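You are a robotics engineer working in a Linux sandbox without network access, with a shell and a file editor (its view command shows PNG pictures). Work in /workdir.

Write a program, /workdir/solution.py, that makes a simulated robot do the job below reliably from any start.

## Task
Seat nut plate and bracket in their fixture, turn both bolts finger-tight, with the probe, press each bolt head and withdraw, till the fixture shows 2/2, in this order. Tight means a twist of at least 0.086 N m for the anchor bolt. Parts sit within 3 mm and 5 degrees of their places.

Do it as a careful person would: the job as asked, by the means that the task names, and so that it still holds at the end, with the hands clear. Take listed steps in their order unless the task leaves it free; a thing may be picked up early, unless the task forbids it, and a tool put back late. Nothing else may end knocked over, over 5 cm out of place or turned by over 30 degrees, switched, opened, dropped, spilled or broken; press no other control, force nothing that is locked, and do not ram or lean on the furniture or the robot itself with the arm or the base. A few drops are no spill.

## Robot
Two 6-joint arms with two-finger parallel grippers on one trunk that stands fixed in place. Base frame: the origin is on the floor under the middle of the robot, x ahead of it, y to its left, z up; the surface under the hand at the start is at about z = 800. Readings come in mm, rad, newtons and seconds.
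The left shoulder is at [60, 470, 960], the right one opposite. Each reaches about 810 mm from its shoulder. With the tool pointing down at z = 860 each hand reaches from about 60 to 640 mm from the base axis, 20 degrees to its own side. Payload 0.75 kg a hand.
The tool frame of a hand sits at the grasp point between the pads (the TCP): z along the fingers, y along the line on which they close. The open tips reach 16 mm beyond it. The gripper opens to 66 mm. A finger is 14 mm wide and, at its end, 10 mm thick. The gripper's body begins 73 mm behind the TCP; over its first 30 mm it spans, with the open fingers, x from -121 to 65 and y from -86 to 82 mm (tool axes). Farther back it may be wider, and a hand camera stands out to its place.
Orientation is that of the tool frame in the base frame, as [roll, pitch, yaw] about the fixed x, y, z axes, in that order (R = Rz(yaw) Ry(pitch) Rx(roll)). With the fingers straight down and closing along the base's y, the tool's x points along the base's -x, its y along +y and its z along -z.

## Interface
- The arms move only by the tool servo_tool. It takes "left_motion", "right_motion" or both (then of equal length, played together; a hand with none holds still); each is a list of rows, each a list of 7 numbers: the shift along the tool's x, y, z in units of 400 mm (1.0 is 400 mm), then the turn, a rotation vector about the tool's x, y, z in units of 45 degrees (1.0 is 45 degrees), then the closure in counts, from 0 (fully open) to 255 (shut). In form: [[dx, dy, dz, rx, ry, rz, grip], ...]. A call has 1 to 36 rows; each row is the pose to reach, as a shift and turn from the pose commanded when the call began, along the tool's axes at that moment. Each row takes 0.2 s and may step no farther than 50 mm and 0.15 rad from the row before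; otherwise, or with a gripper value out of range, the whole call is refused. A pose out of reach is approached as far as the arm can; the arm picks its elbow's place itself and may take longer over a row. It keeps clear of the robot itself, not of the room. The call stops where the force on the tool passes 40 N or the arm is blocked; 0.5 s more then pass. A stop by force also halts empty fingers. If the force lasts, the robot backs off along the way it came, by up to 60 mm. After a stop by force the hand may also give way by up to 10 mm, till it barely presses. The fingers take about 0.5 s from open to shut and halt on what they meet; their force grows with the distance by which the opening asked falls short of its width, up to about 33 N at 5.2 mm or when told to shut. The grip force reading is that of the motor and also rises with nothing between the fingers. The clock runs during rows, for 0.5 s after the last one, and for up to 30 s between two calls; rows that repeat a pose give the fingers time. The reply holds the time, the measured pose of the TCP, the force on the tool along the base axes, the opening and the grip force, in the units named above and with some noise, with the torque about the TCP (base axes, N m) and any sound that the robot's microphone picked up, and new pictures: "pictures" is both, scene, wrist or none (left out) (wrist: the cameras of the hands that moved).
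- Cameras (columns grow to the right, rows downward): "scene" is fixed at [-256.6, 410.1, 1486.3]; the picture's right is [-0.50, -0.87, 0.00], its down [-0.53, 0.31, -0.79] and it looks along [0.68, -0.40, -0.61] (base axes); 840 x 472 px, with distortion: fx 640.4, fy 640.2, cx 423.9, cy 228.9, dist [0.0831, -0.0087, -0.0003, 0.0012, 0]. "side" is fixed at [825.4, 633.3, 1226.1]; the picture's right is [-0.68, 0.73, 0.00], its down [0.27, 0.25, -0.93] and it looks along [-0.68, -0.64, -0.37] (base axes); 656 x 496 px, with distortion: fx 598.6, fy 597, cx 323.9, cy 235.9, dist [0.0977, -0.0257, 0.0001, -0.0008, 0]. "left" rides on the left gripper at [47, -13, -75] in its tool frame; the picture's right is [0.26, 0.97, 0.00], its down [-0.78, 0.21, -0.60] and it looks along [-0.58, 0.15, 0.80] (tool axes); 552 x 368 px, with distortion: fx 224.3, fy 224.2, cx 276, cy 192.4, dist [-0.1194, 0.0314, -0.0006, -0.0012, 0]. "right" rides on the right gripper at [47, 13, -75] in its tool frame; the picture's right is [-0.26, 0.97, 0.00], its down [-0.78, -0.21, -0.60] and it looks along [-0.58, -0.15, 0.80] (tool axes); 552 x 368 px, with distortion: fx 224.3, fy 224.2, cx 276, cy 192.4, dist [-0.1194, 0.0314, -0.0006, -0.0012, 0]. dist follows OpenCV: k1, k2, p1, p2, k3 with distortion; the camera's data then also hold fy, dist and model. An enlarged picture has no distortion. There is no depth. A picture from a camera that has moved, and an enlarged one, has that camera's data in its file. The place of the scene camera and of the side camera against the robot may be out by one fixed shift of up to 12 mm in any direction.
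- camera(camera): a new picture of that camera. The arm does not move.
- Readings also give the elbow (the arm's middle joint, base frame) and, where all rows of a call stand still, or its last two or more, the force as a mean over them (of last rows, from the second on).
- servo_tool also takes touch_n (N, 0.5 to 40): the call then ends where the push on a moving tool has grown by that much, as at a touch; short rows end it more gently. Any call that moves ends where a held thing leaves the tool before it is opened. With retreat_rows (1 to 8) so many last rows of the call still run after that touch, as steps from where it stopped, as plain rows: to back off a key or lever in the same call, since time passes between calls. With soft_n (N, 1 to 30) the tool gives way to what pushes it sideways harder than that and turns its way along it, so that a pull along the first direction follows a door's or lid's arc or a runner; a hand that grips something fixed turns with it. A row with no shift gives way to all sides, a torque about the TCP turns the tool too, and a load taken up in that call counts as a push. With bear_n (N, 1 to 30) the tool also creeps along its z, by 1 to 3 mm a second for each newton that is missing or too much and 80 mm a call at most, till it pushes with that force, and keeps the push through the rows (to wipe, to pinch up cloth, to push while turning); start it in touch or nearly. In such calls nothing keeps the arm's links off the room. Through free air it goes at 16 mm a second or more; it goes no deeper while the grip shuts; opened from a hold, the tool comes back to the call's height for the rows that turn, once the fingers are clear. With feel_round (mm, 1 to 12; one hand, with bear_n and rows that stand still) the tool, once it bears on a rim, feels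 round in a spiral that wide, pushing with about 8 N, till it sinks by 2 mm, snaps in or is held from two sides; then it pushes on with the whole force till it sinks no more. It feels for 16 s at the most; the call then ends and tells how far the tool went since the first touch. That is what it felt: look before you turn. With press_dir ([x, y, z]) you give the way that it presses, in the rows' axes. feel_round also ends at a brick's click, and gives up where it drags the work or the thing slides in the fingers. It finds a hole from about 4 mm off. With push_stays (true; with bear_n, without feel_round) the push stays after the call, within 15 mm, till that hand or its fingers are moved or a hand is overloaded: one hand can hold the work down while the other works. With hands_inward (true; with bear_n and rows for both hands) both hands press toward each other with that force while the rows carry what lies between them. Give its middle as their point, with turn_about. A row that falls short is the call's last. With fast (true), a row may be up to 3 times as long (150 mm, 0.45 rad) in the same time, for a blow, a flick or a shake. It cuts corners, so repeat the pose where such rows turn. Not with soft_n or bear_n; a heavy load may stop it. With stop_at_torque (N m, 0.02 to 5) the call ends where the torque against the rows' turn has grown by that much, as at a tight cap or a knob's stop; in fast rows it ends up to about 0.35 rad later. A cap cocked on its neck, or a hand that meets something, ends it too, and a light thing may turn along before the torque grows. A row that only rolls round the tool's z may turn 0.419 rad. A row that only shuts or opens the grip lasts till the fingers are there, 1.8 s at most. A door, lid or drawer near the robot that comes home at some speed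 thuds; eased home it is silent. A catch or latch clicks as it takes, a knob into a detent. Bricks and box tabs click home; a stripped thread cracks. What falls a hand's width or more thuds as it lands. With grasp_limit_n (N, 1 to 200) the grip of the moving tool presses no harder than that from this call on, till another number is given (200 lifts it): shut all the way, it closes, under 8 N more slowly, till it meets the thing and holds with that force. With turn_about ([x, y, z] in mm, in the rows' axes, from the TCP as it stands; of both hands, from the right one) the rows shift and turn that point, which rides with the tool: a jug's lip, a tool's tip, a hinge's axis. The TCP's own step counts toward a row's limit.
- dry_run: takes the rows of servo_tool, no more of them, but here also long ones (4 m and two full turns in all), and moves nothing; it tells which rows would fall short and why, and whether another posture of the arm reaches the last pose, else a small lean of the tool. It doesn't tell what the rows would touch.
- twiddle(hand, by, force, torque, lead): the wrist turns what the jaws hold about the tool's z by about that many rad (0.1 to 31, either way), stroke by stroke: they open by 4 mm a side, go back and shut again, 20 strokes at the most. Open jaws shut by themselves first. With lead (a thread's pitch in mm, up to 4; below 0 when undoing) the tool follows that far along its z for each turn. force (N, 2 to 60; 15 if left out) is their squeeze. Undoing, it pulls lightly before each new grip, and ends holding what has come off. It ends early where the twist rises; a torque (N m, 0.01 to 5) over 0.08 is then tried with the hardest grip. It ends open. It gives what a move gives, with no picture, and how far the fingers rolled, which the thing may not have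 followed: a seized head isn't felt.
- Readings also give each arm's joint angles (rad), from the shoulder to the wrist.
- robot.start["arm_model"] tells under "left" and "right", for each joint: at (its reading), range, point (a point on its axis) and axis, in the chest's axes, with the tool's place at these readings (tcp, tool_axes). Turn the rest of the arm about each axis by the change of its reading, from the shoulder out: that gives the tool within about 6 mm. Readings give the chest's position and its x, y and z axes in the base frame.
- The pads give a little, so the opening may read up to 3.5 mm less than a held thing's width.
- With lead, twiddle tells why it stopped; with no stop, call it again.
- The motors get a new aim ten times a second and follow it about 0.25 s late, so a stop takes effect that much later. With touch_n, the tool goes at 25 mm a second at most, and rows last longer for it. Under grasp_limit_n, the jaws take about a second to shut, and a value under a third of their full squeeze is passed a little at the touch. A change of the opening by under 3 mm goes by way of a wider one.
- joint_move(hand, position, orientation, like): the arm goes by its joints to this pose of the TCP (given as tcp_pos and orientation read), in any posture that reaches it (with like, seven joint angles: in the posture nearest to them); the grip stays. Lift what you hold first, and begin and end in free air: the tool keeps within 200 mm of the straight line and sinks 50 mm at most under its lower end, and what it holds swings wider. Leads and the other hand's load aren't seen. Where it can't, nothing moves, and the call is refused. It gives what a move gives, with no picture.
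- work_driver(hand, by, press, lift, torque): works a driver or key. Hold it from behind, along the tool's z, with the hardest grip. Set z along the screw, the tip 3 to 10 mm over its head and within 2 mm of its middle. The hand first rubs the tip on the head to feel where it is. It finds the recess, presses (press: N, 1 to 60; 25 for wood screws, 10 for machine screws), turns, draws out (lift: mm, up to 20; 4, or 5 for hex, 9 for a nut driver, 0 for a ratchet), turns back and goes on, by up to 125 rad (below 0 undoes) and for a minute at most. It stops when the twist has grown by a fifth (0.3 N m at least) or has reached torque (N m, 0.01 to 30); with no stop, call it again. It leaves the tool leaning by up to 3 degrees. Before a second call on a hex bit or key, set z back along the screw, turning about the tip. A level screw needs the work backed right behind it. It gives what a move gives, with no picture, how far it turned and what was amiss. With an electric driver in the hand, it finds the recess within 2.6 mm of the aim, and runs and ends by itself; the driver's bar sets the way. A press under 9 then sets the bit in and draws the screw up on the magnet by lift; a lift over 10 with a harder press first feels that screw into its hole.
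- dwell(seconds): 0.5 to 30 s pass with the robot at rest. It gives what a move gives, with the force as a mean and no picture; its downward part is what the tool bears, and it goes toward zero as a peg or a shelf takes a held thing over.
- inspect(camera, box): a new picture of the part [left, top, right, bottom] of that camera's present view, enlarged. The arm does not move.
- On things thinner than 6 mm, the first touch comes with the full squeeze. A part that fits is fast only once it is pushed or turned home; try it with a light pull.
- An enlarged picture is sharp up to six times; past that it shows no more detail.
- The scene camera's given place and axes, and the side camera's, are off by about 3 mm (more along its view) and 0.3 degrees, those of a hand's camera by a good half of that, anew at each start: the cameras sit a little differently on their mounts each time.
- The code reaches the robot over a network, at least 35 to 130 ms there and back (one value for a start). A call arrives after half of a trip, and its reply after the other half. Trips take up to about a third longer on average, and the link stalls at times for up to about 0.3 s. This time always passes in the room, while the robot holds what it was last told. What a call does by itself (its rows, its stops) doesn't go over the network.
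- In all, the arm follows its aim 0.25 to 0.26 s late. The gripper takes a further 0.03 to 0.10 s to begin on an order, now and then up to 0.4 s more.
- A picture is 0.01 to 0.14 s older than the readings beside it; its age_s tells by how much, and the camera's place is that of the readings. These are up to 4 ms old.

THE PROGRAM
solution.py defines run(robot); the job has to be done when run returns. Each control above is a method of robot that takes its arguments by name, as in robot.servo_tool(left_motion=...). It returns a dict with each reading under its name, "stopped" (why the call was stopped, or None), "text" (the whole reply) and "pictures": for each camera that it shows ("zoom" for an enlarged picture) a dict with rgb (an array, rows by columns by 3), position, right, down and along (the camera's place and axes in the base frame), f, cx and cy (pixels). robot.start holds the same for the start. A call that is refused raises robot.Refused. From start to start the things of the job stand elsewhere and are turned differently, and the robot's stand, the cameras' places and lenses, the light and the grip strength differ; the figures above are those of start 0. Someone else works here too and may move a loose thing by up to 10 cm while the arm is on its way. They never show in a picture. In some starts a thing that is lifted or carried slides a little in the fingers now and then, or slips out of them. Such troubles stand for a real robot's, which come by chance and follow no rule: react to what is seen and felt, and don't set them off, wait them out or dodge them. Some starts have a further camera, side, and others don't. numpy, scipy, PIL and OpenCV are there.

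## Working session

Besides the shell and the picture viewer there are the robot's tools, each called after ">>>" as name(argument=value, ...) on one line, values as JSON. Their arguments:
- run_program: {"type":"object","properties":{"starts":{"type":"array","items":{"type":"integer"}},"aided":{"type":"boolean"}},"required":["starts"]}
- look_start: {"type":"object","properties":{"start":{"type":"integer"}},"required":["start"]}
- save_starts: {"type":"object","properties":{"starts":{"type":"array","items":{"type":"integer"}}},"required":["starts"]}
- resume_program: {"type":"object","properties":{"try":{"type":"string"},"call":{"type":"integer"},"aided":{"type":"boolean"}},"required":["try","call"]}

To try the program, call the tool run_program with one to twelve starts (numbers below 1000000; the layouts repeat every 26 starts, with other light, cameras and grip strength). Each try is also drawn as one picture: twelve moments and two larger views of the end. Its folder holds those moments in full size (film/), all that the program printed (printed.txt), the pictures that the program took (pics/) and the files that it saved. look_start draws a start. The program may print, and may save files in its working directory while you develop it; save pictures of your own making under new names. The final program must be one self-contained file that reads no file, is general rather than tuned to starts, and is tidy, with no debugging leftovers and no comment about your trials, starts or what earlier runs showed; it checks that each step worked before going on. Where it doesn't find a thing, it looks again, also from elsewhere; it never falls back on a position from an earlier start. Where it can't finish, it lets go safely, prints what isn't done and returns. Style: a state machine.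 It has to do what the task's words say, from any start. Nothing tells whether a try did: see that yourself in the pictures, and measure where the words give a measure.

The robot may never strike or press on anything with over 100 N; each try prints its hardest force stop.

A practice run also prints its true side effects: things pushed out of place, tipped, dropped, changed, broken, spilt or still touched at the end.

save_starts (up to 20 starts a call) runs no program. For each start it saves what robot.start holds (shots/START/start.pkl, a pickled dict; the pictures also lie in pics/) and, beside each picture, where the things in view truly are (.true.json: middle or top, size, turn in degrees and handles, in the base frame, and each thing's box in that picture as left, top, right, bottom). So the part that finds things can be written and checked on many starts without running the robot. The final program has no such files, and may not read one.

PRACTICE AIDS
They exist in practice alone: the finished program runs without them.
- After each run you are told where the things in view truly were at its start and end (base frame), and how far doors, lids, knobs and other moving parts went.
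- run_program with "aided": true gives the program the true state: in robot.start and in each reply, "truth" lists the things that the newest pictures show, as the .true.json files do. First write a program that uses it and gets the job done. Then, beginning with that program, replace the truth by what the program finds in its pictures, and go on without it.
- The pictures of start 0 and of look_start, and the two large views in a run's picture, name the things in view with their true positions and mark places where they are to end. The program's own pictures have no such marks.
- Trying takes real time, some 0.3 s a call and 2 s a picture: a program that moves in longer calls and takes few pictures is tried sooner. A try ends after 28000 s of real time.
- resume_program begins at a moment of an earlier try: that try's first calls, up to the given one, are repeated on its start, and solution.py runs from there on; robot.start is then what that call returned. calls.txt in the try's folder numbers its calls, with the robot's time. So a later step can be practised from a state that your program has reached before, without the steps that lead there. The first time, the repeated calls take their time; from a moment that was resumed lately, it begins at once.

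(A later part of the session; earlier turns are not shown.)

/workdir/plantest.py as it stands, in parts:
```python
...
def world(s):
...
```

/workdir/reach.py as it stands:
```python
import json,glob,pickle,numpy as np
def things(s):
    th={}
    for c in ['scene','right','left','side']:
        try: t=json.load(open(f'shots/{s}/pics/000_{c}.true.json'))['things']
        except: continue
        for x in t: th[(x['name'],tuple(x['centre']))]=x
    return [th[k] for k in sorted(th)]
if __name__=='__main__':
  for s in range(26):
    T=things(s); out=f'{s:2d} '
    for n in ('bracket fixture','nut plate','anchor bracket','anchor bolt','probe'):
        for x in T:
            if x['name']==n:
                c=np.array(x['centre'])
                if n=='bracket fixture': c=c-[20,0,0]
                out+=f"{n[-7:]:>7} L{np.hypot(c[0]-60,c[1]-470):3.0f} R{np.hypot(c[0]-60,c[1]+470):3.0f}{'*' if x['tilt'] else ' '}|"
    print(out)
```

```bash
cd /workdir; cat src/a_geometry.py src/c_models.py; cat tools.py sm.py pt5.py
```

```text
import collections
import contextlib
import itertools

import cv2
import numpy as np
from scipy.spatial import ConvexHull
from scipy.spatial.transform import Rotation

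DEG = np.pi / 180
X, Y, Z = np.eye(3)


# ---------------------------------------------------------------- geometry (mm, rad, 4 x 4 poses)

def shift(*xyz):
    pose = np.eye(4)
    pose[:3, 3] = np.ravel(xyz)
    return pose


def turn(vector):
    pose = np.eye(4)
    pose[:3, :3] = cv2.Rodrigues(np.asarray(vector, float))[0]
    return pose


def frame(origin, x, y, z):
    pose = shift(origin)
    pose[:3, :3] = np.column_stack([x, y, z])
    return pose


def inverse(pose):
    back = np.eye(4)
    back[:3, :3] = pose[:3, :3].T
    back[:3, 3] = -pose[:3, :3].T @ pose[:3, 3]
    return back


def carry(pose, points):
    return np.asarray(points, float) @ pose[:3, :3].T + pose[:3, 3]


def unit(v):
    return v / np.maximum(np.linalg.norm(v, axis=-1, keepdims=True), 1e-9)


def length(v):
    return float(np.linalg.norm(v))


def rotation_vector(pose):
    return Rotation.from_matrix(pose[:3, :3]).as_rotvec()


def nudged(pose, twist):
    """The pose, shifted by twist[:3] and turned about its own origin by twist[3:], both in the outer axes."""
    moved = turn(twist[3:]) @ pose
    moved[:3, 3] = pose[:3, 3] + twist[:3]
    return moved


def twist_between(start, end):
    return np.r_[end[:3, 3] - start[:3, 3], rotation_vector(end @ inverse(start))]


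def cross_matrix(v):
    return np.array([[0, -v[2], v[1]], [v[2], 0, -v[0]], [-v[1], v[0], 0]])


def lever(arm):
    """Maps a twist about one point to the same motion about a point that lies `arm` from it."""
    matrix = np.eye(6)
    matrix[:3, 3:] = -cross_matrix(arm)
    return matrix


def spread(mm, degrees, axes=np.eye(4)):
    """The covariance of a twist, from its standard deviations along and about the axes of a pose."""
    sigma = np.r_[np.broadcast_to(mm, 3), np.broadcast_to(degrees, 3) * DEG]
    scaled = np.kron(np.eye(2), axes[:3, :3]) * sigma
    return scaled @ scaled.T


def wrapped(angle, period=2 * np.pi):
    return (angle + period / 2) % period - period / 2


# ---------------------------------------------------------------- the things of the job, each standing on z = 0

TABLE = 800.0
DECK, REST = 12.0, 26.0                         # heights of the fixture's plate and of the bracket's rests
NEST_X, HOLE_Y = -17.8, 30.0                    # the two bolt holes, on the fixture
PINS, PIN_HEIGHT = ((-25.9, 70.0), (-7.9, -70.0)), 16.8
BRACKET_X, SHEET = -10.8, 2.2                   # the seated bracket's origin, and its thickness
SHANK, BOLT_TOP, PITCH = 16.0, 26.0, 1.5
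BOLT_STARTED, BOLT_HOME = 24.0, 14.0            # height of a bolt's tip as it stands in its nut, and when it is tight
PROBE_CAP, SOCKET = 168.0, 5.5                  # the middle of the probe's cap, and how far its end goes over a head
HOLDER_FLOOR, HOLDER_RIM = 7.8, 58.3
SCREEN = ((38.8, 50.0, 82.4), (38.8, -50.0, 82.4), (38.8, -50.0, 60.5), (38.8, 50.0, 60.5))


def fixture_shape(loaded=False):
    solids = [box((-67.3, 67.3), (-105, 105), (0, DECK)), box((38.8, 66), (-59.3, 59.3), (DECK, 87)),
              box((-61.4, -50.5), (-55, 55), (DECK - 0.05, DECK + 0.05), dark=True, mark=True),
              box((38.75, 38.85), (-50, 50), (60.5, 82.4), dark=True, mark=True)]
    black = dict(dark=True, creases=False)
    for side, pin in zip((1, -1), PINS):
        solids += [lathe([(4, REST), (4, REST + 11), (1.8, REST + PIN_HEIGHT)], pin, 16)]
        solids += [lathe([(5, DECK), (5, DECK + 1)], (x, side * 95.2), 16, **black) for x in (-57.6, 57.6)]
        if not loaded:
            solids += [lathe([(10.8, DECK), (10.8, REST - 0.4)], pin, dark=True),
                       box((NEST_X - 16.7, NEST_X + 16.7), (side * 50.9, side * 55.7), (DECK, 18.8), **black)]
            solids += [box((NEST_X + k * 12.9, NEST_X + k * 16.7), (side * 34.4, side * 50.9), (DECK, 18.8), **black)
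                       for k in (1, -1)]
    return Shape(solids, 3)


def bracket_shape():
    half = [(-31, 73), (-19, 85), (28, 85), (31, 82)]
    solids = [prism(half + [(x, -y) for x, y in half], (0, SHEET))]
    solids += [Solid([(x, side * y, z) for x in (28, 31) for side in (1, -1) for y, z in outline])
               for outline in (((80, SHEET), (80, 13.6), (40, 19.7)), ((40, 19.69), (24, 37.8)))]
    solids += [disc(6.3, SHEET, (NEST_X - BRACKET_X, y)) for y in (-HOLE_Y, HOLE_Y)]
    solids += [disc(4.8, SHEET, (x - BRACKET_X, y)) for x, y in PINS]
    solids += [box((-21, 28), (y - 1.9, y + 1.9), (SHEET - 0.05, SHEET + 0.05), mark=True) for y in (-52.2, 0, 52.2)]
    solids += [Solid([(x + e, y, 24.4 + z) for e in (-0.05, 0.05) for y, z in rounded(13, 5.4, 4.5)], mark=True)
               for x in (28, 31)]
    return Shape(solids, 3)


def finger_shape(gap, whole=False):
    """Both fingers, in the tool's frame: their tapering ends, or the whole of them."""
    levels = [((8.7, -1.3), (0, 1.7), 15.5), ((18.8, -19.4), (5, 24.4), -36)]
    levels += [((28, -28), (5, 25.7), -50), ((28, -28), (5, 25.7), -70)] if whole else []
    return Shape([Solid([(x, side * (gap / 2 + y), z) for xs, ys, z in levels for x in xs for y in ys],
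                        dark=True, creases=False) for side in (1, -1)], 30 if whole else 1.5)


FIXTURE, LOADED_FIXTURE, BRACKET = fixture_shape(), fixture_shape(loaded=True), bracket_shape()
PLATE = Shape([prism(rounded(11.9, 50, 2.5), (0, 14))] + [disc(6.1, 14, (0, y)) for y in (-HOLE_Y, HOLE_Y)],
              2.5, np.pi, tint=(0.5, 0.5, -1))
BOLT = Shape([lathe([(4.2, 0), (4.9, 0.8), (4.9, SHANK)], sides=20),
              lathe([(11, SHANK), (11, SHANK + 1.2), (7.5, SHANK + 2.3)]),
              lathe([(8.08, SHANK + 1.8), (8.08, BOLT_TOP - 0.5)], sides=6)], 1.2, np.pi / 3)
PROBE = Shape([lathe([(13, 0), (13, 26), (9, 30)], dark=True), lathe([(9, 30), (9, 42)], dark=True),
               lathe([(9.3, 42), (9.3, 57)]), lathe([(9, 57), (9, 68)], dark=True),
               lathe([(10.5, 68), (17, 79), (17, 85)]), lathe([(16, 85), (16, 153)], dark=True),
               lathe([(17, 153), (17, 176), (14, 180)])], 3, 0)
HOLDER = Shape([box((-35, 35), (-35, 35), (0, HOLDER_FLOOR), dark=True), lathe([(21.1, HOLDER_FLOOR), (21.1, HOLDER_RIM)]),
                disc(17.3, HOLDER_RIM), box((-33.3, -23.1), (-20, 20), (7.75, 7.85), mark=True)], 3)
BLOCK = Shape([prism(rounded(16, 40, 3), (0, 21.8))] + [disc(5.8, 21.8, (0, y), dark=True) for y in (-22, 22)],
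              2.5, np.pi, tint=(-1, 0, 1))

# the tilts at which the round things can rest
BOLT_ON_TIP, BOLT_HEAD_UP, BOLT_HEAD_DOWN, BOLT_ON_HEAD = np.array([0, 66, 112, 180]) * DEG
STANCES = {BOLT: (BOLT_ON_TIP, BOLT_HEAD_UP, BOLT_HEAD_DOWN, BOLT_ON_HEAD), PROBE: (0, 88.5 * DEG)}


def unspun(shape, pose, like):
    """A round thing's pose, turned about its own z to come nearest to another pose."""
    axes = pose[:3, :3].T @ like[:3, :3]
    return pose @ turn(Z * np.arctan2(axes[1, 0] - axes[0, 1], axes[0, 0] + axes[1, 1])) if shape in STANCES else pose


def resting(shape, x, y, heading=0.0, tilt=0.0, level=TABLE):
    """A thing's pose on the bench, its middle at x, y and its z tilted toward the heading."""
    pose = turn(Z * heading) @ turn(Y * tilt)
    middle = carry(pose, shape.middle)
    return shift(x - middle[0], y - middle[1], level - carry(pose, shape.corners)[:, 2].min()) @ pose


def tilt_of(pose):
    return float(np.arccos(np.clip(pose[2, 2], -1, 1)))


def nearest_stance(pose):
    return min(STANCES[BOLT], key=lambda tilt: abs(tilt - tilt_of(pose)))


def heading_of(pose):
    """Where a tilted thing's z points, or an upright one's x."""
    return float(np.arctan2(*pose[1::-1, 2 if 20 * DEG < tilt_of(pose) < 160 * DEG else 0]))
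import glob,pickle
def src(*names):
    return ''.join(open(f).read() for f in sorted(glob.glob('/workdir/src/*.py')) if not names or f.split('/')[-1][0] in names)
from grid import grid
import cv2,numpy as np
def draw(view,items,k=1.0,text=None):
    im=cv2.resize(view.rgb[:,:,::-1],None,fx=k,fy=k,interpolation=cv2.INTER_CUBIC)
    for n,(shape,pose) in enumerate(items):
        _,px,nr,w,dark,_=view.outline(shape,pose)
        for p,d in zip(px,dark):
            cv2.circle(im,tuple(np.round(((p+.5)*k-.5)*16).astype(int).tolist()),14,[(0,0,255),(0,200,0),(255,0,255),(255,128,0)][n%4],-1,cv2.LINE_AA,4)
    if text: cv2.putText(im,text,(5,22),0,.7,(0,0,0),4); cv2.putText(im,text,(5,22),0,.7,(0,255,255),1)
    return im
def rect(view,pose,xr,yr,k=5,gridmm=10):
    xs=np.arange(xr[0],xr[1],1/k); ys=np.arange(yr[1],yr[0],-1/k)
    P=np.stack([*np.meshgrid(xs,ys),np.zeros((len(ys),len(xs)))],-1)@pose[:3,:3].T+pose[:3,3]
    im=cv2.remap(view.rgb[:,:,::-1],view.project(P).astype(np.float32),None,cv2.INTER_CUBIC)
    o=im.copy()
    for x in range(int(np.ceil(xr[0]/gridmm))*gridmm,int(xr[1]),gridmm):
        u=int(round((x-xr[0])*k)); cv2.line(o,(u,0),(u,9999),(0,0,255),1); cv2.putText(im,str(x),(u+2,12),0,.4,(255,0,0),1);cv2.putText(o,str(x),(u+2,12),0,.4,(255,0,0),1)
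    for y in range(int(np.ceil(yr[0]/gridmm))*gridmm,int(yr[1]),gridmm):
        v=int(round((yr[1]-y)*k)); cv2.line(o,(0,v),(9999,v),(0,0,255),1); cv2.putText(im,str(y),(2,v-2),0,.4,(255,0,0),1);cv2.putText(o,str(y),(2,v-2),0,.4,(255,0,0),1)
    return cv2.addWeighted(im,.65,o,.35,0)
import sys,re,glob
run=sys.argv[1]
for d in sorted(glob.glob(f'runs/{run}_start*'),key=lambda d:int(d.split('start')[1])):
    L=open(d+'/log.txt').read().split('\n'); out=[]
    for l in L:
        w=l.split()
        if l.startswith('STATE'): out.append({'survey':'V','seat_plate':'N','seat_bracket':'B','start_bolt':'b','tighten_bolt':'T','press_heads':'P','stow_probe':'S','read_display':'R','withdraw':'W'}.get(w[1],w[1])); last=w[2:4]
        elif l.startswith('SETBACK'): out.append('['+l[8:70].replace('the ','')+']')
        elif l.startswith('LEG') and 'interim' in l: out.append('~'+w[1][0])
        elif 'OVER' in w: out.append('o')
        elif 'NONE' in w: out.append('!')
        elif l.startswith('Traceback'): out.append('EXC')
    print(d.split('start')[1],''.join(out),last)
from plantest import *
def load(path,s):
    d=pickle.load(open(path,'rb')); b,P=world(s)
    for t in list(b.things):
        n,pose,ex,loose=next(x for x in d['things'] if x[0]==t.name); t.local=pose; t.examined=ex
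        if not loose and t in b.loose: b.loose.remove(t)
    if b.bracket not in b.loose: b.fixture.shape=LOADED_FIXTURE
    for a,(q,o) in zip(P.arms,d['arms']): a.q=q; a.offsets=o
    return b,P,next(t for t in b.things if t.name==d['thing']),d['goals'],d['extra']
if __name__=='__main__':
  for p in sys.argv[1:]:
    b,P,t,goals,extra=load(p,int(p.split('start')[1].split('/')[0])%26); t0=time.time()
    leg=P.next_leg(t,goals,extra); L=leg.arm.linkage
    print(p,leg.thing.name,leg.arm.side,'%.1f'%leg.cost,leg.interim,'spare',L.spare_reach(leg.thing.pose@leg.grasp.hold).round(),L.spare_reach(leg.goal@leg.grasp.hold).round(),L.spare_reach(shift(0,0,25)@leg.goal@leg.grasp.hold).round(),'%.0fs'%(time.time()-t0))
```

```bash
cd /workdir; cat test11.py test12.py; cat plantest.py | head -70; ls runs | tail -30
```

```text
import os
class Trial(Job):
    MODE=None
    def survey(self):
        nxt=Job.survey(self); b=self.bench; P=self.planner; mode,self.MODE=self.MODE,None
        def lay(t,tilt):
            places,costs=P.free_places(t,tilt); leg=P.direct(t,t.pose,places,costs); leg.interim=True
            say('LAY',t.name,leg.cost); self.move(leg)
        if mode=='flat': lay(b.probe,88.5*DEG)
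        if mode in('end','rake'):
            t=min(b.bolts,key=lambda t:t.middle[0]+tilt_of(t.pose)*-100)
            if tilt_of(t.pose)<.5: lay(t,BOLT_HEAD_UP)
            for k in range(2):
                if mode=='rake':
                    say('RAKE',t.middle); self.rake(t); self.locate(t)
                else:
                    keep,SPOTS[BOLT]=SPOTS[BOLT],[]
                    try: leg=P.aside(t,t.middle)
                    finally: SPOTS[BOLT]=keep
                    say('END',leg.cost); self.move(leg)
        return nxt
def test(robot):
    s=int(os.getcwd().split('start')[-1]) if 'start' in os.getcwd() else -1
    j=Trial(robot); j.MODE=MODES.get(s); say('MODE',s,j.MODE,os.getcwd()); j.carry_out()
MODES={59:'flat',64:'flat',66:'end',78:'end',60:'rake',62:'rake'}
import os
def truth_of(name,near):
    xs=[x for x in SPY.truth if x['name']==name]; xs.sort(key=lambda x:length(np.array(x['centre'])-near)); return xs[0]
def sync(j,t):
    x=truth_of(TN.get(t.name,'anchor bolt'),t.middle); return x['centre'],x['yaw'],x['tilt']
def test(robot):
    s=int(os.getcwd().split('start')[-1]); j=Job(robot); b=j.bench
    from_truth(j,robot.truth)
    for t in b.things: t.examined=t.found
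    for arm in j.arms: j.take_bearings(arm)
    def drag(t,top,pull,press,bear=None):
        arm,first,last=j.planner.pushing(t,[(0,top,top+pull)])
        arm.set_gap(0); j.travel(arm,shift(0,0,25)@first); before=t.middle; j.confirm(arm,t); moved=shift(t.middle-before)
        arm.settle(shift(0,0,10)@moved@first,across=1.5,upward=1.5,degrees=3)
        say('DRAG',t.name,arm.side,'pull',pull,'press',press,'lean %.0f'%(np.degrees(np.arccos(-first[2,2]))),sync(j,t),'F',arm.force)
        for sh in (0,.5,1):
            T=shift(0,0,-press)@moved@shift(sh*pull)@first
            arm.glide(T,2,touching=True); say('   at',sh,tw(twist_between(T,arm.pose))[:3],'F',arm.force,sync(j,t))
        arm.glide(shift(0,0,45)@T,6); say('   after',sync(j,t))
        t.examined=False; j.locate(t)
    def top(t):
        c=carry(t.pose,t.shape.cloud); return c[c[:,2].argmax()]
    k=s%2
    for t,z in ((b.plate,14),(b.bracket,SHEET)):
        t.examined=False; j.locate(t)
        for press,pull in ((3+k*2,(0,25,0)),(7+k*2,(-20,0,0) if t.middle[0]>330 else (20,0,0))):
            try: drag(t,carry(t.pose,(0 if t is b.plate else -8,0,z)),np.array(pull,float),press)
            except Setback as e: say('FAIL',e); j.recover()
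    t=min(b.bolts,key=lambda t:t.middle[0]); t.examined=False; j.locate(t)
    try:
        drag(t,t.middle+(18,0,10),np.array((-25.,0,0)) ,0) if t.middle[0]>330 else drag(t,t.middle+(-18,0,10),np.array((25.,0,0)),0)
    except Setback as e: say('FAIL',e); j.recover()
    for press in (4+k*2,8):
        for turn_ in (0,np.pi/2):
            h=heading_of(t.pose)+turn_; pull=30*np.array((np.cos(h),np.sin(h),0))
            room=lambda p: b.clearance((t.middle+p*1.3)[None],np.zeros(1),[o for o in b.obstacles([t]) if o[0] is not FURNITURE],60)-2*max(300-(t.middle+p)[0],0)
            pull=max((pull,-pull),key=room)
            try: drag(t,top(t),pull,press)
            except Setback as e: say('FAIL',e); j.recover()
import pickle,time,sys
from tools import src
from reach import things
exec(src(*'abcdefghij'))
np.set_printoptions(linewidth=200,suppress=True,precision=0)
class R: pass
def world(s):
    r=R(); r.start=pickle.load(open(f'shots/{s}/start.pkl','rb')); be=Belief(); b=Bench(be); arms=[Arm(r,k,be) for k in('left','right')]
    bolts=iter(b.bolts)
    for x in sorted(things(s),key=lambda x:x['name']!='bracket fixture'):
        t={'bracket fixture':b.fixture,'nut plate':b.plate,'anchor bracket':b.bracket,'probe':b.probe,'bolt block':b.block}.get(x['name']) or (next(bolts,None) if x['name']=='anchor bolt' else None)
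        if t:
            tilt=x.get('tilt',0)*DEG if t.shape in STANCES else 0
            if t is b.probe and tilt>.3: tilt=0; x['centre']=[569,-320,0]
            if 'yaw' not in x: x['yaw']=0
            b.set_down(t,resting(t.shape,*x['centre'][:2],(x['yaw']+90)*DEG,tilt if tilt>.5 else 0)@turn(Z*s*1.3*(t.shape in STANCES)),1,1)
    b.set_down(b.holder,b.fixture.pose@shift(57.5,-190,0),1,.3)
    for t in b.things: t.examined=True
    return b,Planner(b,arms)
if __name__=='__main__':
  for s in map(int,sys.argv[1:]):
    b,P=world(s); F=b.fixture.pose; out=[]; t0=time.time()
    for t,rel in ((b.plate,shift(NEST_X,0,DECK)),(b.bracket,shift(BRACKET_X,0,REST)),(b.bolts[0],shift(NEST_X,30,REST-2)),(b.bolts[1],shift(NEST_X,-30,REST-2)),(b.probe,shift(NEST_X,0,38))):
        if not t.found: out.append(t.name+' unseen'); continue
        o={'nut plate':'N','bracket':'B','probe':'P'}.get(t.name,'b')+':'
        goals,extra=turned_copies(t.shape,F@rel),0.0
        if t is b.bracket: H=np.arange(7,15.1,1.); goals=np.array([shift(0,0,h)@F@rel for h in H]); extra=((H-7)/5)**2+2*np.maximum(H-13,0)
        for k in range(5):
            leg=P.next_leg(t,goals,extra)
            if leg.arm is None: o+=' NONE'; break
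            ln=lambda T:np.degrees(np.arccos(np.clip(-T[2,2],-1,1)))
            o+=' %s%s%.0f(%d/%d w%d)'%('' if leg.thing is t else '['+leg.thing.name[:5]+']',leg.arm.side[0],leg.cost,round(ln(leg.thing.pose@leg.grasp.hold)),round(ln(leg.goal@leg.grasp.hold)),leg.grasp.width)
            if leg.interim: o+='>%d@%d,%d'%(round(tilt_of(leg.goal)/DEG),*(leg.goal[:2,3]-F[:2,3]))
            leg.thing.local=leg.goal
            if not leg.interim: break
        if t is b.bracket: o+='h%.0f g%.0f'%(t.local[2,3]-800-REST,carry(leg.grasp.hold,(0,0,12.2))[2] if leg.arm else 0); t.local=F@rel
        b.loose.remove(t)
        if t.shape is BOLT:
            c,a,att,r=P.turning(t); o+=' T%.0f'%c+('' if a is None else '%s %.0f %.1f'%(a.side[0],ln(att),r[1]-r[0]))
        out.append(o)
    print(s,'%.0fs'%(time.time()-t0),' | '.join(out),flush=True)
036_start59
036_start60
036_start61
036_start63
036_start64
036_start65
036_start66
036_start67
037_start52
037_start55
037_start56
037_start57
037_start59
037_start60
037_start61
037_start62
037_start64
037_start65
037_start66
037_start78
038_start12
038_start21
038_start3
038_start7
039_start12
039_start21
039_start3
039_start7
040_start60
041_start59
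```

```bash
cd /workdir; python sm.py 037; python - <<'E'
from plantest import *
b,P=world(0); np.set_printoptions(precision=3)
for a in P.arms: print(a.linkage.low,a.linkage.high)
E
grep -n -B14 "is not where it was" runs/037_start61/log.txt | cut -c1-170 | head -70
```

```text
52 VNNNB~p[left arm stopped in row 10 (left hand): held thing lef]B[bracket is nowhere to be seen]B[bracket is nowhere to be seen]B[bracket is nowhere to be seen]B[bracket is nowhere to be seen]B ['646', '85']
55 VNNBBBbobTbobTPS!SRW ['611', '51']
56 VNNBBbobTbobTPS!SRW ['582', '45']
57 VNNB~pBbobTbobTPS!SRW ['632', '50']
59 V[left arm is held up]V[row 1 steps farther than a row can; nothing moved]V[row 1 steps farther than a row can; nothing moved]V[row 1 steps farther than a row can; nothing moved]V[row 1 steps farther than a row can; nothing moved]V[row 1 steps farther than a row can; nothing moved]V[row 1 steps farther than a row can; nothing moved] ['122', '23']
60 V[left arm is held up]V[left arm is held up]V[left arm is held up]V[left arm is held up]V[left arm is held up]V[left arm is held up]V[left arm is held up] ['114', '15']
61 VNNBBb[fingers missed first bolt]bobTb[second bolt is not where it was]b~s~s[second bolt is not where it was]b~sobTPSSRW ['613', '53']
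62 V[left arm is held up]VNNBBBb~s[second bolt is not where it was]b~s[left arm is held up]b~s[left arm is held up]b~s[left arm is held up]b~s[left arm is held up]b~s[left arm is held up] ['304', '47']
64 VNNBBb[right arm stopped in row 7 (right hand): held thing le]b~fobTbobTPSSRW ['630', '52']
65 VNNBBBb~f~f[left arm stopped in row 15 (left hand): held thing lef]b~fobTbobTPSSRW ['699', '54']
66 V[left arm stopped in row 6 (left hand): held thing left]VN[left arm stopped in row 8 (left hand): held thing left]N~p~b~b~b~b~b~b~b[nut plate could not be gripped as it has to be]N~b~b~b~b~b~b~b~b[nut plate could not be gripped as it has to be]N~b[bracket has left hand]N[left arm stopped in row 1 (left hand): held thing left]N~b~b ['628', '79']
78 V[left arm is held up]V[row 5 steps farther than a row can; nothing moved]V[row 5 steps farther than a row can; nothing moved]V[left arm stopped in row 2 (left hand): force on to]V[left arm stopped in row 4 (left hand): force on to]V[left arm stopped in row 4 (left hand): force on to]V[left arm stopped in row 4 (left hand): force on to] ['181', '33']
[-3.054 -1.815  0.035 -3.054 -1.833 -3.054] [3.054 1.222 3.107 3.054 2.199 3.054]
[-3.054 -1.815  0.035 -3.054 -1.833 -3.054] [3.054 1.222 3.107 3.054 2.199 3.054]
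289-    298 fit bracket sup 0.63 seen 0.73 [ 0.34 -0.1  -0.01  0.16 -0.15 -0.07] sd [0.48 0.35 0.73 0.24 0.26 0.25]
290-    299 fit bolt sup 0.60 seen 0.89 [-3.04 -2.52  2.17 -3.68  4.04  0.44] sd [2.5  2.52 2.57 5.09 5.09 0.9 ]
291-    301 fit fixL sup 0.69 seen 0.50 [ 0.87 -0.4   0.05 -0.26 -0.02  0.02] sd [1.43 1.08 1.23 0.27 0.32 0.32]
292-    301 fit bracket sup 0.62 seen 0.85 [ 0.62  0.37  0.16 -0.1  -0.23 -0.15] sd [0.34 0.66 0.76 0.23 0.26 0.26]
293-    302 fit bolt sup 0.55 seen 0.90 [-1.67  3.78  2.66  5.7   2.1   0.11] sd [2.36 2.58 2.05 5.09 5.09 0.71]
294-HOLE first bolt [ 0.15  0.45 13.77] 0.3562029422273587 ([340.0, 120.0, 827.0], -80.0, 0)
295-STATE start_bolt 302 32 min
296-HOLE second bolt [  26.86 -125.52   -1.44] 0.10849613941587309 ([366.0, -65.0, 813.0], 150.0, 0)
297-LEG second bolt right cost 2.5  w 16 at [-1.  2. 38.] lean 16/16 1.8s
298-    303 gap asked 32.0 got 32.3
299-    306 fit bolt sup 0.67 seen 1.00 [-3.22  0.38  2.34  0.12  5.62  1.05] sd [3.64 3.58 2.38 5.02 5.02 2.2 ]
300-    307 TRUTHNEW anchor bolt [381.0, -40.0, 813.0] -163.0 180
301-    308 fit bolt sup 0.09 seen 1.00 [-3.42  3.95  1.01  7.71  6.44 -0.03] sd [2.61 2.33 1.79 5.02 5.02 0.79]
302-    309 fit bolt sup 0.23 seen 1.00 [ 15.76 -10.29  -1.24  -3.05  -8.24  -0.28] sd [5.64 5.52 1.86 5.12 5.12 6.05]
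303:SETBACK the second bolt is not where it was
--
341-   SWING second bolt 0.56 -> 0.57 x1.04 [-0.46 -0.2   1.42  1.5  -1.08  0.69]
342-    348 fit bolt sup 0.57 seen 0.58 [-0.44 -0.18  1.48  1.44 -1.12  0.67] sd [2.13 1.53 2.73 4.64 3.15 4.84]
343-    349 gap asked 17.7 got 17.7
344-    353 EXAM second bolt 1 here [0.5, 0.5, 0.48, 0.38] both -0.21 
345-    355 EXAM second bolt 2 here [0.45, 0.43, 0.43, 0.42] both 0.43 [318.8 309.3 810.7] tilt 109.0
346-    357 EXAM second bolt 3 here [0.56, 0.56, 0.54, 0.47] both 0.48 [317.9 309.3 812.9] tilt 106.4
347-    359 EXAM second bolt 4 here [0.52, 0.51, 0.49, 0.37] both 0.52 [319.  309.4 814.6] tilt 113.0
348-    359 fit bolt sup 0.53 seen 1.00 [ 0.44  0.72  3.23  0.86 -0.07  0.14] sd [3.68 3.09 3.31 4.94 3.55 5.07]
349-LOCATED second bolt [319.1 309.7 812.4] tilt 111.6 TRUE ([324.0, 308.0, 811.0], -62.0, 112) 8 calls 109s
350-LEG second bolt left cost 12.8 interim w 16 at [13. -0. 25.] lean 16/30 59.6s
351-    360 gap asked 32.0 got 31.9
352-    362 fit bolt sup 0.46 seen 1.00 [-1.59 -0.04  2.75  3.82 -0.89  0.13] sd [3.35 3.04 3.16 4.8  3.2  5.35]
353-    364 fit bolt sup 0.45 seen 1.00 [-0.09 -0.62  1.58  3.15 -1.25 -0.43] sd [2.25 1.47 2.81 4.75 3.12 5.09]
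354-    365 fit bolt sup 0.41 seen 1.00 [-0.23 -0.49  1.95  3.   -1.08  0.04] sd [5.48 5.21 2.85 4.85 3.27 7.87]
355:SETBACK the second bolt is not where it was
```

```bash
cd /workdir; cat src/d_view.py
```

```text
# ---------------------------------------------------------------- pictures and fitting shapes to them

class Fit:
    """A pose found in a picture, how much of the shape's outline supports it, and how well it is pinned down."""

    def __init__(self, pose, support=0.0, seen=0.0, information=np.zeros((6, 6)), outline=0.0):
        self.pose, self.support, self.seen, self.information = pose, support, seen, information
        self.evidence = (support - 0.3) * outline

    @property
    def merit(self):
        return self.support - 0.3 * max(0.7 - self.seen, 0)


class View:
    """An undistorted picture, its camera's pose, and what is known to block its sight."""

    def __init__(self, picture, camera=None):
        self.rgb = np.ascontiguousarray(picture['rgb'])
        self.f, self.centre = picture['f'], np.array([picture['cx'], picture['cy']])
        self.size = np.array(self.rgb.shape[1::-1])
        self.camera = self.given_camera(picture) if camera is None else camera
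        self.blockers, self.source, self.mask = [], None, None
        self._slopes, self._responses = {}, {}

    @staticmethod
    def given_camera(picture):
        camera = frame(picture['position'], picture['right'], picture['down'], picture['along'])
        return shift(camera[:3, 3]) @ turn(rotation_vector(camera))

    @property
    def eye(self):
        return self.camera[:3, 3]

    def project(self, points):
        local = carry(inverse(self.camera), points)
        return self.centre + self.f * local[..., :2] / np.maximum(local[..., 2:], 1e-3)

    def ray(self, pixel):
        flat = (np.asarray(pixel, float) - self.centre) / self.f
        return np.concatenate([flat, np.ones_like(flat[..., :1])], axis=-1) @ self.camera[:3, :3].T

    def on_level(self, pixel, z):
        ray = self.ray(pixel)
        return self.eye + ray * (z - self.eye[2]) / ray[..., 2:]

    def scale(self, point):
        """Pixels to the millimetre at a point."""
        return self.f / max((point - self.eye) @ self.camera[:3, 2], 10.0)

    def shows(self, points, border=2):
        points = np.atleast_2d(points)
        pixels = self.project(points)
        shown = ((pixels > border) & (pixels < self.size - 1 - border)).all(axis=1)
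        for shape, pose, margin in self.blockers:
            back = inverse(pose)
            shown[shown] = ~shape.hides(carry(back, self.eye), carry(back, points[shown]), margin)
        return shown

    def from_above(self, points, border, scale):
        """The bench around some points as a camera in the same place would show it if it looked straight down."""
        height = self.eye[2] - TABLE
        low, high = (points[:, :2].min(axis=0) - border - self.eye[:2]), (points[:, :2].max(axis=0) + border - self.eye[:2])
        width, depth = ((high - low) * scale).astype(int)
        top = View(dict(rgb=np.zeros((depth, width, 3), np.uint8), f=scale * height, cx=-low[0] * scale, cy=high[1] * scale),
                   frame(self.eye, X, -Y, -Z))
        ground = top.on_level(np.dstack(np.meshgrid(np.arange(width), np.arange(depth))), TABLE)
        smooth = cv2.GaussianBlur(self.rgb, (0, 0), max(0.35 * self.scale(points.mean(axis=0)) / scale, 0.3))
        top.rgb = cv2.remap(smooth, self.project(ground).astype(np.float32), None, cv2.INTER_LINEAR,
                            borderMode=cv2.BORDER_REPLICATE)
        top.mask = np.zeros((depth, width), np.uint8)
        corners = np.array([(3, 3), (self.size[0] - 4, 3), self.size - 4, (3, self.size[1] - 4)])
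        cv2.fillConvexPoly(top.mask, top.project(self.eye + self.ray(corners)).clip(-9999, 9999).astype(np.int32), 1)
        return top

    def pass_over(self, shape, pose, whole):
        """Keeps a known thing out of searches: all that it covers, or just its edges."""
        if whole:
            for solid in shape.solids:
                hull = cv2.convexHull(self.project(carry(pose, solid.corners)).clip(-9999, 9999).astype(np.int32))
                cv2.fillConvexPoly(self.mask, hull, 0)
        for pixel in self.project(carry(pose, shape.visible_edges(carry(inverse(pose), self.eye))[0])).clip(-9999, 9999):
            cv2.circle(self.mask, pixel.astype(int).tolist(), int(2.5 * self.scale(pose[:3, 3])), 0, -1)

    def outline(self, shape, pose):
        """The shape's visible edge samples: points, pixels, outward normals, weights, darkness; and their share."""
        points, tangents, outward, lengths, dark = shape.visible_edges(carry(inverse(pose), self.eye))
        points, tangents, outward = carry(pose, points), tangents @ pose[:3, :3].T, outward @ pose[:3, :3].T
        pixels = self.project(points)
        along = self.project(points + 0.1 * tangents) - pixels
        normals = unit(along[:, ::-1] * [1, -1])
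        normals *= np.where(((self.project(points + 0.1 * outward) - pixels) * normals).sum(axis=1) < 0, -1, 1)[:, None]
        weights = lengths * np.linalg.norm(np.cross(tangents, unit(points - self.eye)), axis=1)
        shown = self.shows(points)
        return (points[shown], pixels[shown], normals[shown], weights[shown], dark[shown],
                weights[shown].sum() / max(weights.sum(), 1e-9))

    def slopes(self, blur):
        if blur not in self._slopes:
            smooth = cv2.GaussianBlur(np.sqrt(self.rgb.astype(np.float32) + 12) * 22, (0, 0), blur)
            self._slopes[blur] = [cv2.Scharr(smooth, cv2.CV_32F, *order, scale=(blur + 0.6) / 32) for order in ((1, 0), (0, 1))]
        return self._slopes[blur]

    @staticmethod
    def edge_strength(dx, dy, nx, ny):
        """How strongly the colour changes across a direction and not along it, and whether it gets lighter."""
        across, along = dx * nx + dy * ny, dx * ny - dy * nx
        strength = np.sqrt((across ** 2).mean(axis=-1)) - np.sqrt((along ** 2).mean(axis=-1))
        return np.maximum(strength, 0), across.sum(axis=-1) > 0

    def responses(self, shrink):
        """Edge maps for 16 signed directions, on a picture made smaller by `shrink`."""
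        if shrink not in self._responses:
            dx, dy = (slope[::shrink, ::shrink] for slope in self.slopes(max(0.8, 0.5 * shrink)))
            rising, falling = [], []
            for angle in np.arange(8) * np.pi / 8:
                strength, lighter = self.edge_strength(dx, dy, np.float32(np.cos(angle)), np.float32(np.sin(angle)))
                strength = strength ** 2 / (strength ** 2 + 20) * (1 if self.mask is None else self.mask[::shrink, ::shrink])
                for maps, side in ((rising, lighter), (falling, ~lighter)):
                    wide = cv2.dilate(strength * side, np.ones((3, 3), np.uint8))
                    maps.append(0.5 * (wide + strength * side))
            self._responses[shrink] = rising + falling
        return self._responses[shrink]

    def search(self, shape, poses, reach, level=False):
        """Tries each pose at every shift in the picture of up to `reach` mm; gives the best of each, best first."""
        scale = self.scale(carry(poses[0], shape.middle))
        shrink = int(np.clip(round(shape.grain * scale), 1, 8))
        radius = int(min(reach * scale, self.size.max()) / shrink) + 1
        signed = [np.pad(m, radius + 1) for m in self.responses(shrink)]
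        either = [np.maximum(a, b) for a, b in zip(signed[:8], signed[8:])] * 2
        found, width = [], 2 * radius + 1
        for pose in poses:
            _, pixels, normals, weights, dark, share = self.outline(shape, pose)
            if len(pixels) < 8:
                continue
            total = np.zeros((width, width), np.float32)
            bins = np.round(np.arctan2(normals[:, 1], normals[:, 0]) * 8 / np.pi).astype(int) % 16
            for (u, v), index, weight, is_dark in zip(np.round(pixels / shrink).astype(int) + 1, bins, weights, dark):
                total += (signed if is_dark else either)[index][v:v + width, u:u + width] * np.float32(weight)
            _, best, _, place = cv2.minMaxLoc(total)
            middle = carry(pose, shape.middle)
            pixel = self.project(middle) + (np.array(place) - radius) * shrink
            moved = self.on_level(pixel, middle[2]) if level else self.eye + unit(self.ray(pixel)) * length(middle - self.eye)
            found.append(Fit(shift(moved - middle) @ pose, best / weights.sum(), share))
        return sorted(found, key=lambda fit: -fit.support)

    def edges_near(self, pixels, normals, dark, reach):
        """The edges within `reach` pixels of each sample, along its normal: their offsets and strengths."""
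        blur = 0.8 if reach < 8 else 1.3
        steps = np.arange(-np.ceil(reach) - 1, np.ceil(reach) + 1.5)
        grid = (pixels[:, None] + normals[:, None] * steps[:, None]).astype(np.float32)
        dx, dy = (cv2.remap(slope, grid, None, cv2.INTER_LINEAR) for slope in self.slopes(blur))
        strength, lighter = self.edge_strength(dx, dy, normals[:, 0, None, None], normals[:, 1, None, None])
        strength = strength * (lighter | (dark[:, None] == 0))
        before, here, after = strength[:, :-2], strength[:, 1:-1], strength[:, 2:]
        offsets = steps[1:-1] + 0.5 * (after - before) / np.maximum(2 * here - before - after, 1e-6)
        peak = (here >= before) & (here > after)
        return np.where(peak, offsets, 0), np.where(peak, here, 0)

    def refine(self, shape, pose, expected, doubt, reach=2.5):
        """Pulls a pose onto the edges within `reach` mm, held to the expected pose as far as its covariance says."""
        scale = self.scale(carry(pose, shape.middle))
        prior, tight = np.linalg.inv(doubt), max(0.8, 0.2 * scale)
        for width in np.geomspace(max(reach * scale / 1.5, tight), tight, 5):
            points, pixels, normals, weights, dark, share = self.outline(shape, pose)
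            if len(points) < 8:
                return Fit(pose)
            offsets, strengths = self.edges_near(pixels, normals, dark, 2.5 * width)
            sure = strengths ** 2 / (strengths ** 2 + 12)
            local = carry(inverse(self.camera), points)
            pull = np.c_[normals, -(normals * local[:, :2]).sum(axis=1) / local[:, 2]] * self.f / local[:, 2:]
            pull = pull @ self.camera[:3, :3].T
            jacobian = np.c_[pull, np.cross(points - pose[:3, 3], pull)]
            twist, error = np.zeros(6), twist_between(expected, pose)
            for _ in range(5):
                near = np.exp(-0.5 * ((offsets - (jacobian @ twist)[:, None]) / width) ** 2)
                votes = sure * (strengths + 10) / 20 * near
                trust = votes.sum(axis=1) / (votes.sum(axis=1) + 0.15)
                target = (votes * offsets).sum(axis=1) / (votes.sum(axis=1) + 1e-9)
                weight = trust * weights / weights.sum() * min(60, weights.sum() * scale / 8) / width ** 2
                information = jacobian.T @ (jacobian * weight[:, None])
                twist = np.linalg.solve(information + prior, jacobian.T @ (weight * target) - prior @ error)
            pose = nudged(pose, twist)
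        near = np.exp(-0.5 * ((offsets - (jacobian @ twist)[:, None]) / (1.3 * width)) ** 2)
        support = float((sure * near).max(axis=1) @ weights / weights.sum())
        return Fit(pose, support * (0.7 if self.lacks_tint(shape, pose) else 1), share, information, weights.sum())

    def lacks_tint(self, shape, pose):
        points = carry(pose, shape.middle + np.outer(np.linspace(-0.85, 0.85, 15) * shape.high[1], Y))
        columns, rows = self.project(points[self.shows(points)]).astype(int).T
        colours = self.rgb[rows, columns] + 1.0
        return shape.tint is not None and len(rows) > 2 and np.median(colours @ shape.tint / colours.max(axis=1)) < 0.15

    def vagueness(self, shape, pose):
        """The doubt that any one picture leaves: mostly in the distance, which it tells only by a thing's size."""
        ray = carry(pose, shape.middle) - self.eye
        doubt = spread(0.06 + length(ray) / 1500, 0.2)
        doubt[:3, :3] += np.outer(ray, ray) * (0.004 ** 2 + (0.25 / shape.radius) ** 2)
        return doubt

    def locate(self, shape, expected, doubt):
        """The best fit of a shape within its doubt: straight from the expected pose, or after a search around it."""
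        ray = unit(carry(expected, shape.middle) - self.eye)
        about_middle = cross_matrix(ray) @ lever(expected[:3, :3] @ shape.middle)[:3]
        sigma = np.sqrt(np.diag(about_middle @ doubt @ about_middle.T))
        axis = expected[:3, 2]
        spin = min(2.5 * np.sqrt(axis @ doubt[3:, 3:] @ axis), shape.period / 2)
        reach = 3 * sigma.max()
        fits = [self.refine(shape, expected, expected, doubt, np.clip(reach / 2, 1.2, 3))]
        if reach > 2.5 or spin * shape.radius > 2.5:
            count = int(spin * shape.radius / 3)
            turned = [expected @ turn(Z * angle) for angle in np.arange(-count, count + 1) * spin / (count + 0.5)]
            rough = self.search(shape, turned, reach + 1)
            fits += [self.refine(shape, fit.pose, expected, doubt, 2.4 * shape.grain) for fit in rough[:2]]

        def merit(fit):
            twist = twist_between(expected, fit.pose)
            return fit.support - 0.002 * twist @ np.linalg.solve(doubt, twist)
        best = max(fits, key=merit)
        return self.refine(shape, best.pose, expected, doubt, 1.2) if merit(best) > 0.8 * best.support else Fit(expected)

    def agree(self, other, shape, fit, doubt):
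        """Takes a fit in this picture to another picture and back; gives the pose and support that both bear out."""
        def left_by(view, found):
            return np.linalg.inv(np.linalg.inv(doubt) + found.information) + view.vagueness(shape, found.pose) + spread(0.6, 0.3)
        there = other.locate(shape, fit.pose, left_by(self, fit) + other.vagueness(shape, fit.pose))
        back = self.refine(shape, there.pose, there.pose, left_by(other, there) + self.vagueness(shape, there.pose), 1.5)
        share = left_by(other, there) @ np.linalg.inv(left_by(other, there) + left_by(self, back))
        support = min(there.support, back.support) * 0.6 + max(there.support, back.support) * 0.4
        return Fit(nudged(there.pose, share @ twist_between(there.pose, back.pose)), support, (there.seen + back.seen) / 2)
```

```bash
cd /workdir; for f in $(grep -l "held thing left\|has left the hand" runs/*/log.txt); do echo "== $f"; grep -n "held thing left\|has left the hand\|TRUTHNEW\|^STATE\|^LEG" $f | grep -B3 -A4 "SETBACK.*\(held thing left\|has left the hand\)" | grep -v " TEXT " | cut -c1-130 | head -12; done 2>/dev/null | head -150
```

```text
== runs/014_start10/log.txt
== runs/016_start10/log.txt
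== runs/016_start4/log.txt
== runs/017_start10/log.txt
== runs/018_start14/log.txt
== runs/018_start36/log.txt
== runs/020_start11/log.txt
63:SETBACK the left arm was stopped: stopped in row 17 (left hand): the held thing left the tool; the commanded pose is now the me
== runs/020_start14/log.txt
48:SETBACK the left arm was stopped: stopped in row 10 (left hand): the held thing left the tool; the commanded pose is now the me
== runs/030_start10/log.txt
34:STATE seat_bracket
36:LEG bracket left cost 3.6  w 3 hold [ 29.5    0.    38.2  127.28 127.28   0.  ] 2.3s
47:SETBACK the left arm stopped in row 12 (left hand): the held thing left the tool; the commanded pose is now the measured one
50:STATE seat_bracket
56:LEG bracket left cost 3.4  w 3 hold [  29.5    -0.04   38.2  -127.2  -127.2    -0.18] 2.0s
81:STATE start_bolt
83:LEG first bolt left cost 0.6  w 16 hold [ -1.77   0.    35.78 179.56  -0.    12.56] 0.4s
== runs/034_start18/log.txt
493:    356 TRUTHNEW anchor bracket [347.0, 35.0, 862.0] -86.0 18
494:    356 TRUTHNEW anchor bolt [335.0, 66.0, 862.0] -95.0 18
499:SETBACK the left arm stopped in row 6 (left hand): the held thing left the tool; the commanded pose is now the measured one
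500:STATE start_bolt 358
536:LEG probe left cost 5.3 interim w 32 at [ -3.   5. 119.] lean 32/32 4.6s
554:    406 TRUTHNEW probe [448.0, -56.0, 903.0] 138.0 0
557:    408 TRUTHNEW probe [442.0, -40.0, 989.0] 140.0 2
== runs/035_start1/log.txt
282:    364 TRUTHNEW anchor bolt [390.0, -40.0, 847.0] 73.0 1
287:    370 TRUTHNEW anchor bolt [390.0, -41.0, 841.0] 73.0 2
292:SETBACK the right arm stopped in row 2 (right hand): the held thing left the tool; the commanded pose is now the measured one
293:STATE start_bolt 374 32 min
360:STATE start_bolt 524 50 min
377:LEG second bolt right cost 0.4  w 16 at [ 1.  0. 36.] lean 9/6 0.5s
429:SETBACK the right arm stopped in row 2 (right hand): the held thing left the tool; the commanded pose is now the measured one
430:STATE start_bolt 630 54 min
== runs/035_start10/log.txt
101:    132 TRUTHNEW anchor bracket [447.0, 494.0, 832.0] -98.0 1
104:    134 TRUTHNEW anchor bracket [433.0, 440.0, 819.0] -97.0 0
106:SETBACK the left arm stopped in row 11 (left hand): the held thing left the tool; the commanded pose is now the measured one
107:STATE seat_bracket 134 19 min
116:LEG bracket left cost 3.5  w 3 at [30.  0. 38.] lean 0/0 9.4s
118:    146 TRUTHNEW anchor bracket [455.0, 487.0, 819.0] -97.0 0
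122:STATE seat_bracket 148 20 min
== runs/036_start52/log.txt
244:LEG second bolt left cost 13.8 interim w 16 at [14.  1. 25.] lean 16/29 13.0s
253:    329 TRUTHNEW anchor bolt [288.0, 25.0, 811.0] 125.0 112
255:SETBACK the left arm stopped in row 4 (left hand): the held thing left the tool; the commanded pose is now the measured one
256:STATE start_bolt 329 38 min
273:STATE start_bolt 351 41 min
278:STATE start_bolt 355 42 min
283:STATE start_bolt 359 43 min
== runs/036_start55/log.txt
204:STATE start_bolt 203 24 min
208:    208 TRUTHNEW anchor bolt [342.0, 69.0, 861.0] -142.0 27
227:SETBACK the right arm stopped in row 4 (right hand): the held thing left the tool; the commanded pose is now the measured one
228:STATE start_bolt 219 25 min
241:STATE tighten_bolt 233 26 min
266:    262 TRUTHNEW anchor bolt [340.0, 69.0, 831.0] -22.0 0
312:STATE start_bolt 305 29 min
== runs/036_start56/log.txt
251:LEG nut plate left cost 2.1  w 23.8 at [-0.  0. 23.] lean 4/1 1.1s
278:STATE seat_plate 349 31 min
288:LEG nut plate left cost 2.1  w 23.8 at [-0.  0. 23.] lean 3/1 1.1s
297:SETBACK the nut plate has left the hand
298:STATE seat_plate 377 32 min
300:SETBACK the left arm stopped in row 2 (left hand): the held thing left the tool; the commanded pose is now the measured one
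301:STATE seat_plate 378 32 min
313:LEG nut plate left cost 2.3  w 23.8 at [-0.  0. 23.] lean 3/1 0.9s
340:STATE seat_plate 429 35 min
350:LEG nut plate left cost 2.1  w 23.8 at [-0.  0. 23.] lean 4/1 0.8s
== runs/036_start65/log.txt
66:    88 TRUTHNEW nut plate [414.0, 304.0, 822.0] 72.0 0
71:    90 TRUTHNEW nut plate [422.0, 166.0, 807.0] 90.0 0
73:SETBACK the left arm stopped in row 17 (left hand): the held thing left the tool; the commanded pose is now the measured one
74:STATE seat_plate 90 17 min
86:LEG nut plate left cost 4.5  w 23.8 at [-0.  4. 22.] lean 16/16 3.4s
94:    122 TRUTHNEW anchor bolt [447.0, 139.0, 813.0] 107.0 180
96:    123 TRUTHNEW nut plate [422.0, 167.0, 839.0] 90.0 0
== runs/037_start52/log.txt
195:    232 TRUTHNEW anchor bracket [466.0, 299.0, 835.0] -97.0 1
200:    234 TRUTHNEW anchor bracket [498.0, 277.0, 827.0] -94.0 13
202:SETBACK the left arm stopped in row 10 (left hand): the held thing left the tool; the commanded pose is now the measured one
203:STATE seat_bracket 234 34 min
244:STATE seat_bracket 346 52 min
273:STATE seat_bracket 438 61 min
308:STATE seat_bracket 542 72 min
== runs/037_start64/log.txt
199:    222 TRUTHNEW anchor bolt [259.0, -125.0, 829.0] 134.0 2
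204:    224 TRUTHNEW anchor bolt [273.0, -138.0, 811.0] -119.0 112
206:SETBACK the right arm stopped in row 7 (right hand): the held thing left the tool; the commanded pose is now the measured one
207:STATE start_bolt 224 29 min
226:LEG first bolt right cost 14.7 interim w 16 at [-5. 12. 25.] lean 16/31 38.4s
237:    266 TRUTHNEW anchor bolt [272.0, -138.0, 835.0] -119.0 113
242:    268 TRUTHNEW anchor bolt [285.0, -26.0, 846.0] -95.0 94
== runs/037_start65/log.txt
208:    241 TRUTHNEW anchor bolt [471.0, 346.0, 829.0] 89.0 100
209:    242 TRUTHNEW anchor bolt [494.0, 341.0, 811.0] -81.0 105
211:SETBACK the left arm stopped in row 15 (left hand): the held thing left the tool; the commanded pose is now the measured one
212:STATE start_bolt 242 34 min
221:LEG first bolt left cost 10.3 interim w 16 at [-11.  -3.  26.] lean 8/26 28.8s
232:    265 TRUTHNEW anchor bolt [494.0, 341.0, 828.0] -76.0 105
237:    267 TRUTHNEW anchor bolt [470.0, 329.0, 830.0] -135.0 95
== runs/037_start66/log.txt
8:    2 TRUTHNEW bolt block [305.0, -50.0, 811.0] -90.0 0
67:    87 TRUTHNEW anchor bolt [275.0, 158.0, 811.0] 88.0 112
69:SETBACK the left arm stopped in row 6 (left hand): the held thing left the tool; the commanded pose is now the measured one
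70:STATE survey 87 18 min
81:STATE seat_plate 113 21 min
83:LEG nut plate left cost 0.3  w 23.8 at [ 0.  0. 20.] lean 0/0 0.5s
92:    127 TRUTHNEW nut plate [307.0, 349.0, 823.0] -112.0 1
97:    129 TRUTHNEW nut plate [317.0, 276.0, 831.0] -168.0 1
98:    130 TRUTHNEW nut plate [319.0, 265.0, 807.0] -176.0 0
100:SETBACK the left arm stopped in row 8 (left hand): the held thing left the tool; the commanded pose is now the measured one
101:STATE seat_plate 130 22 min
109:LEG probe left cost 2.6 interim w 34 at [ -2.   1. 150.] lean 16/16 325.3s
```

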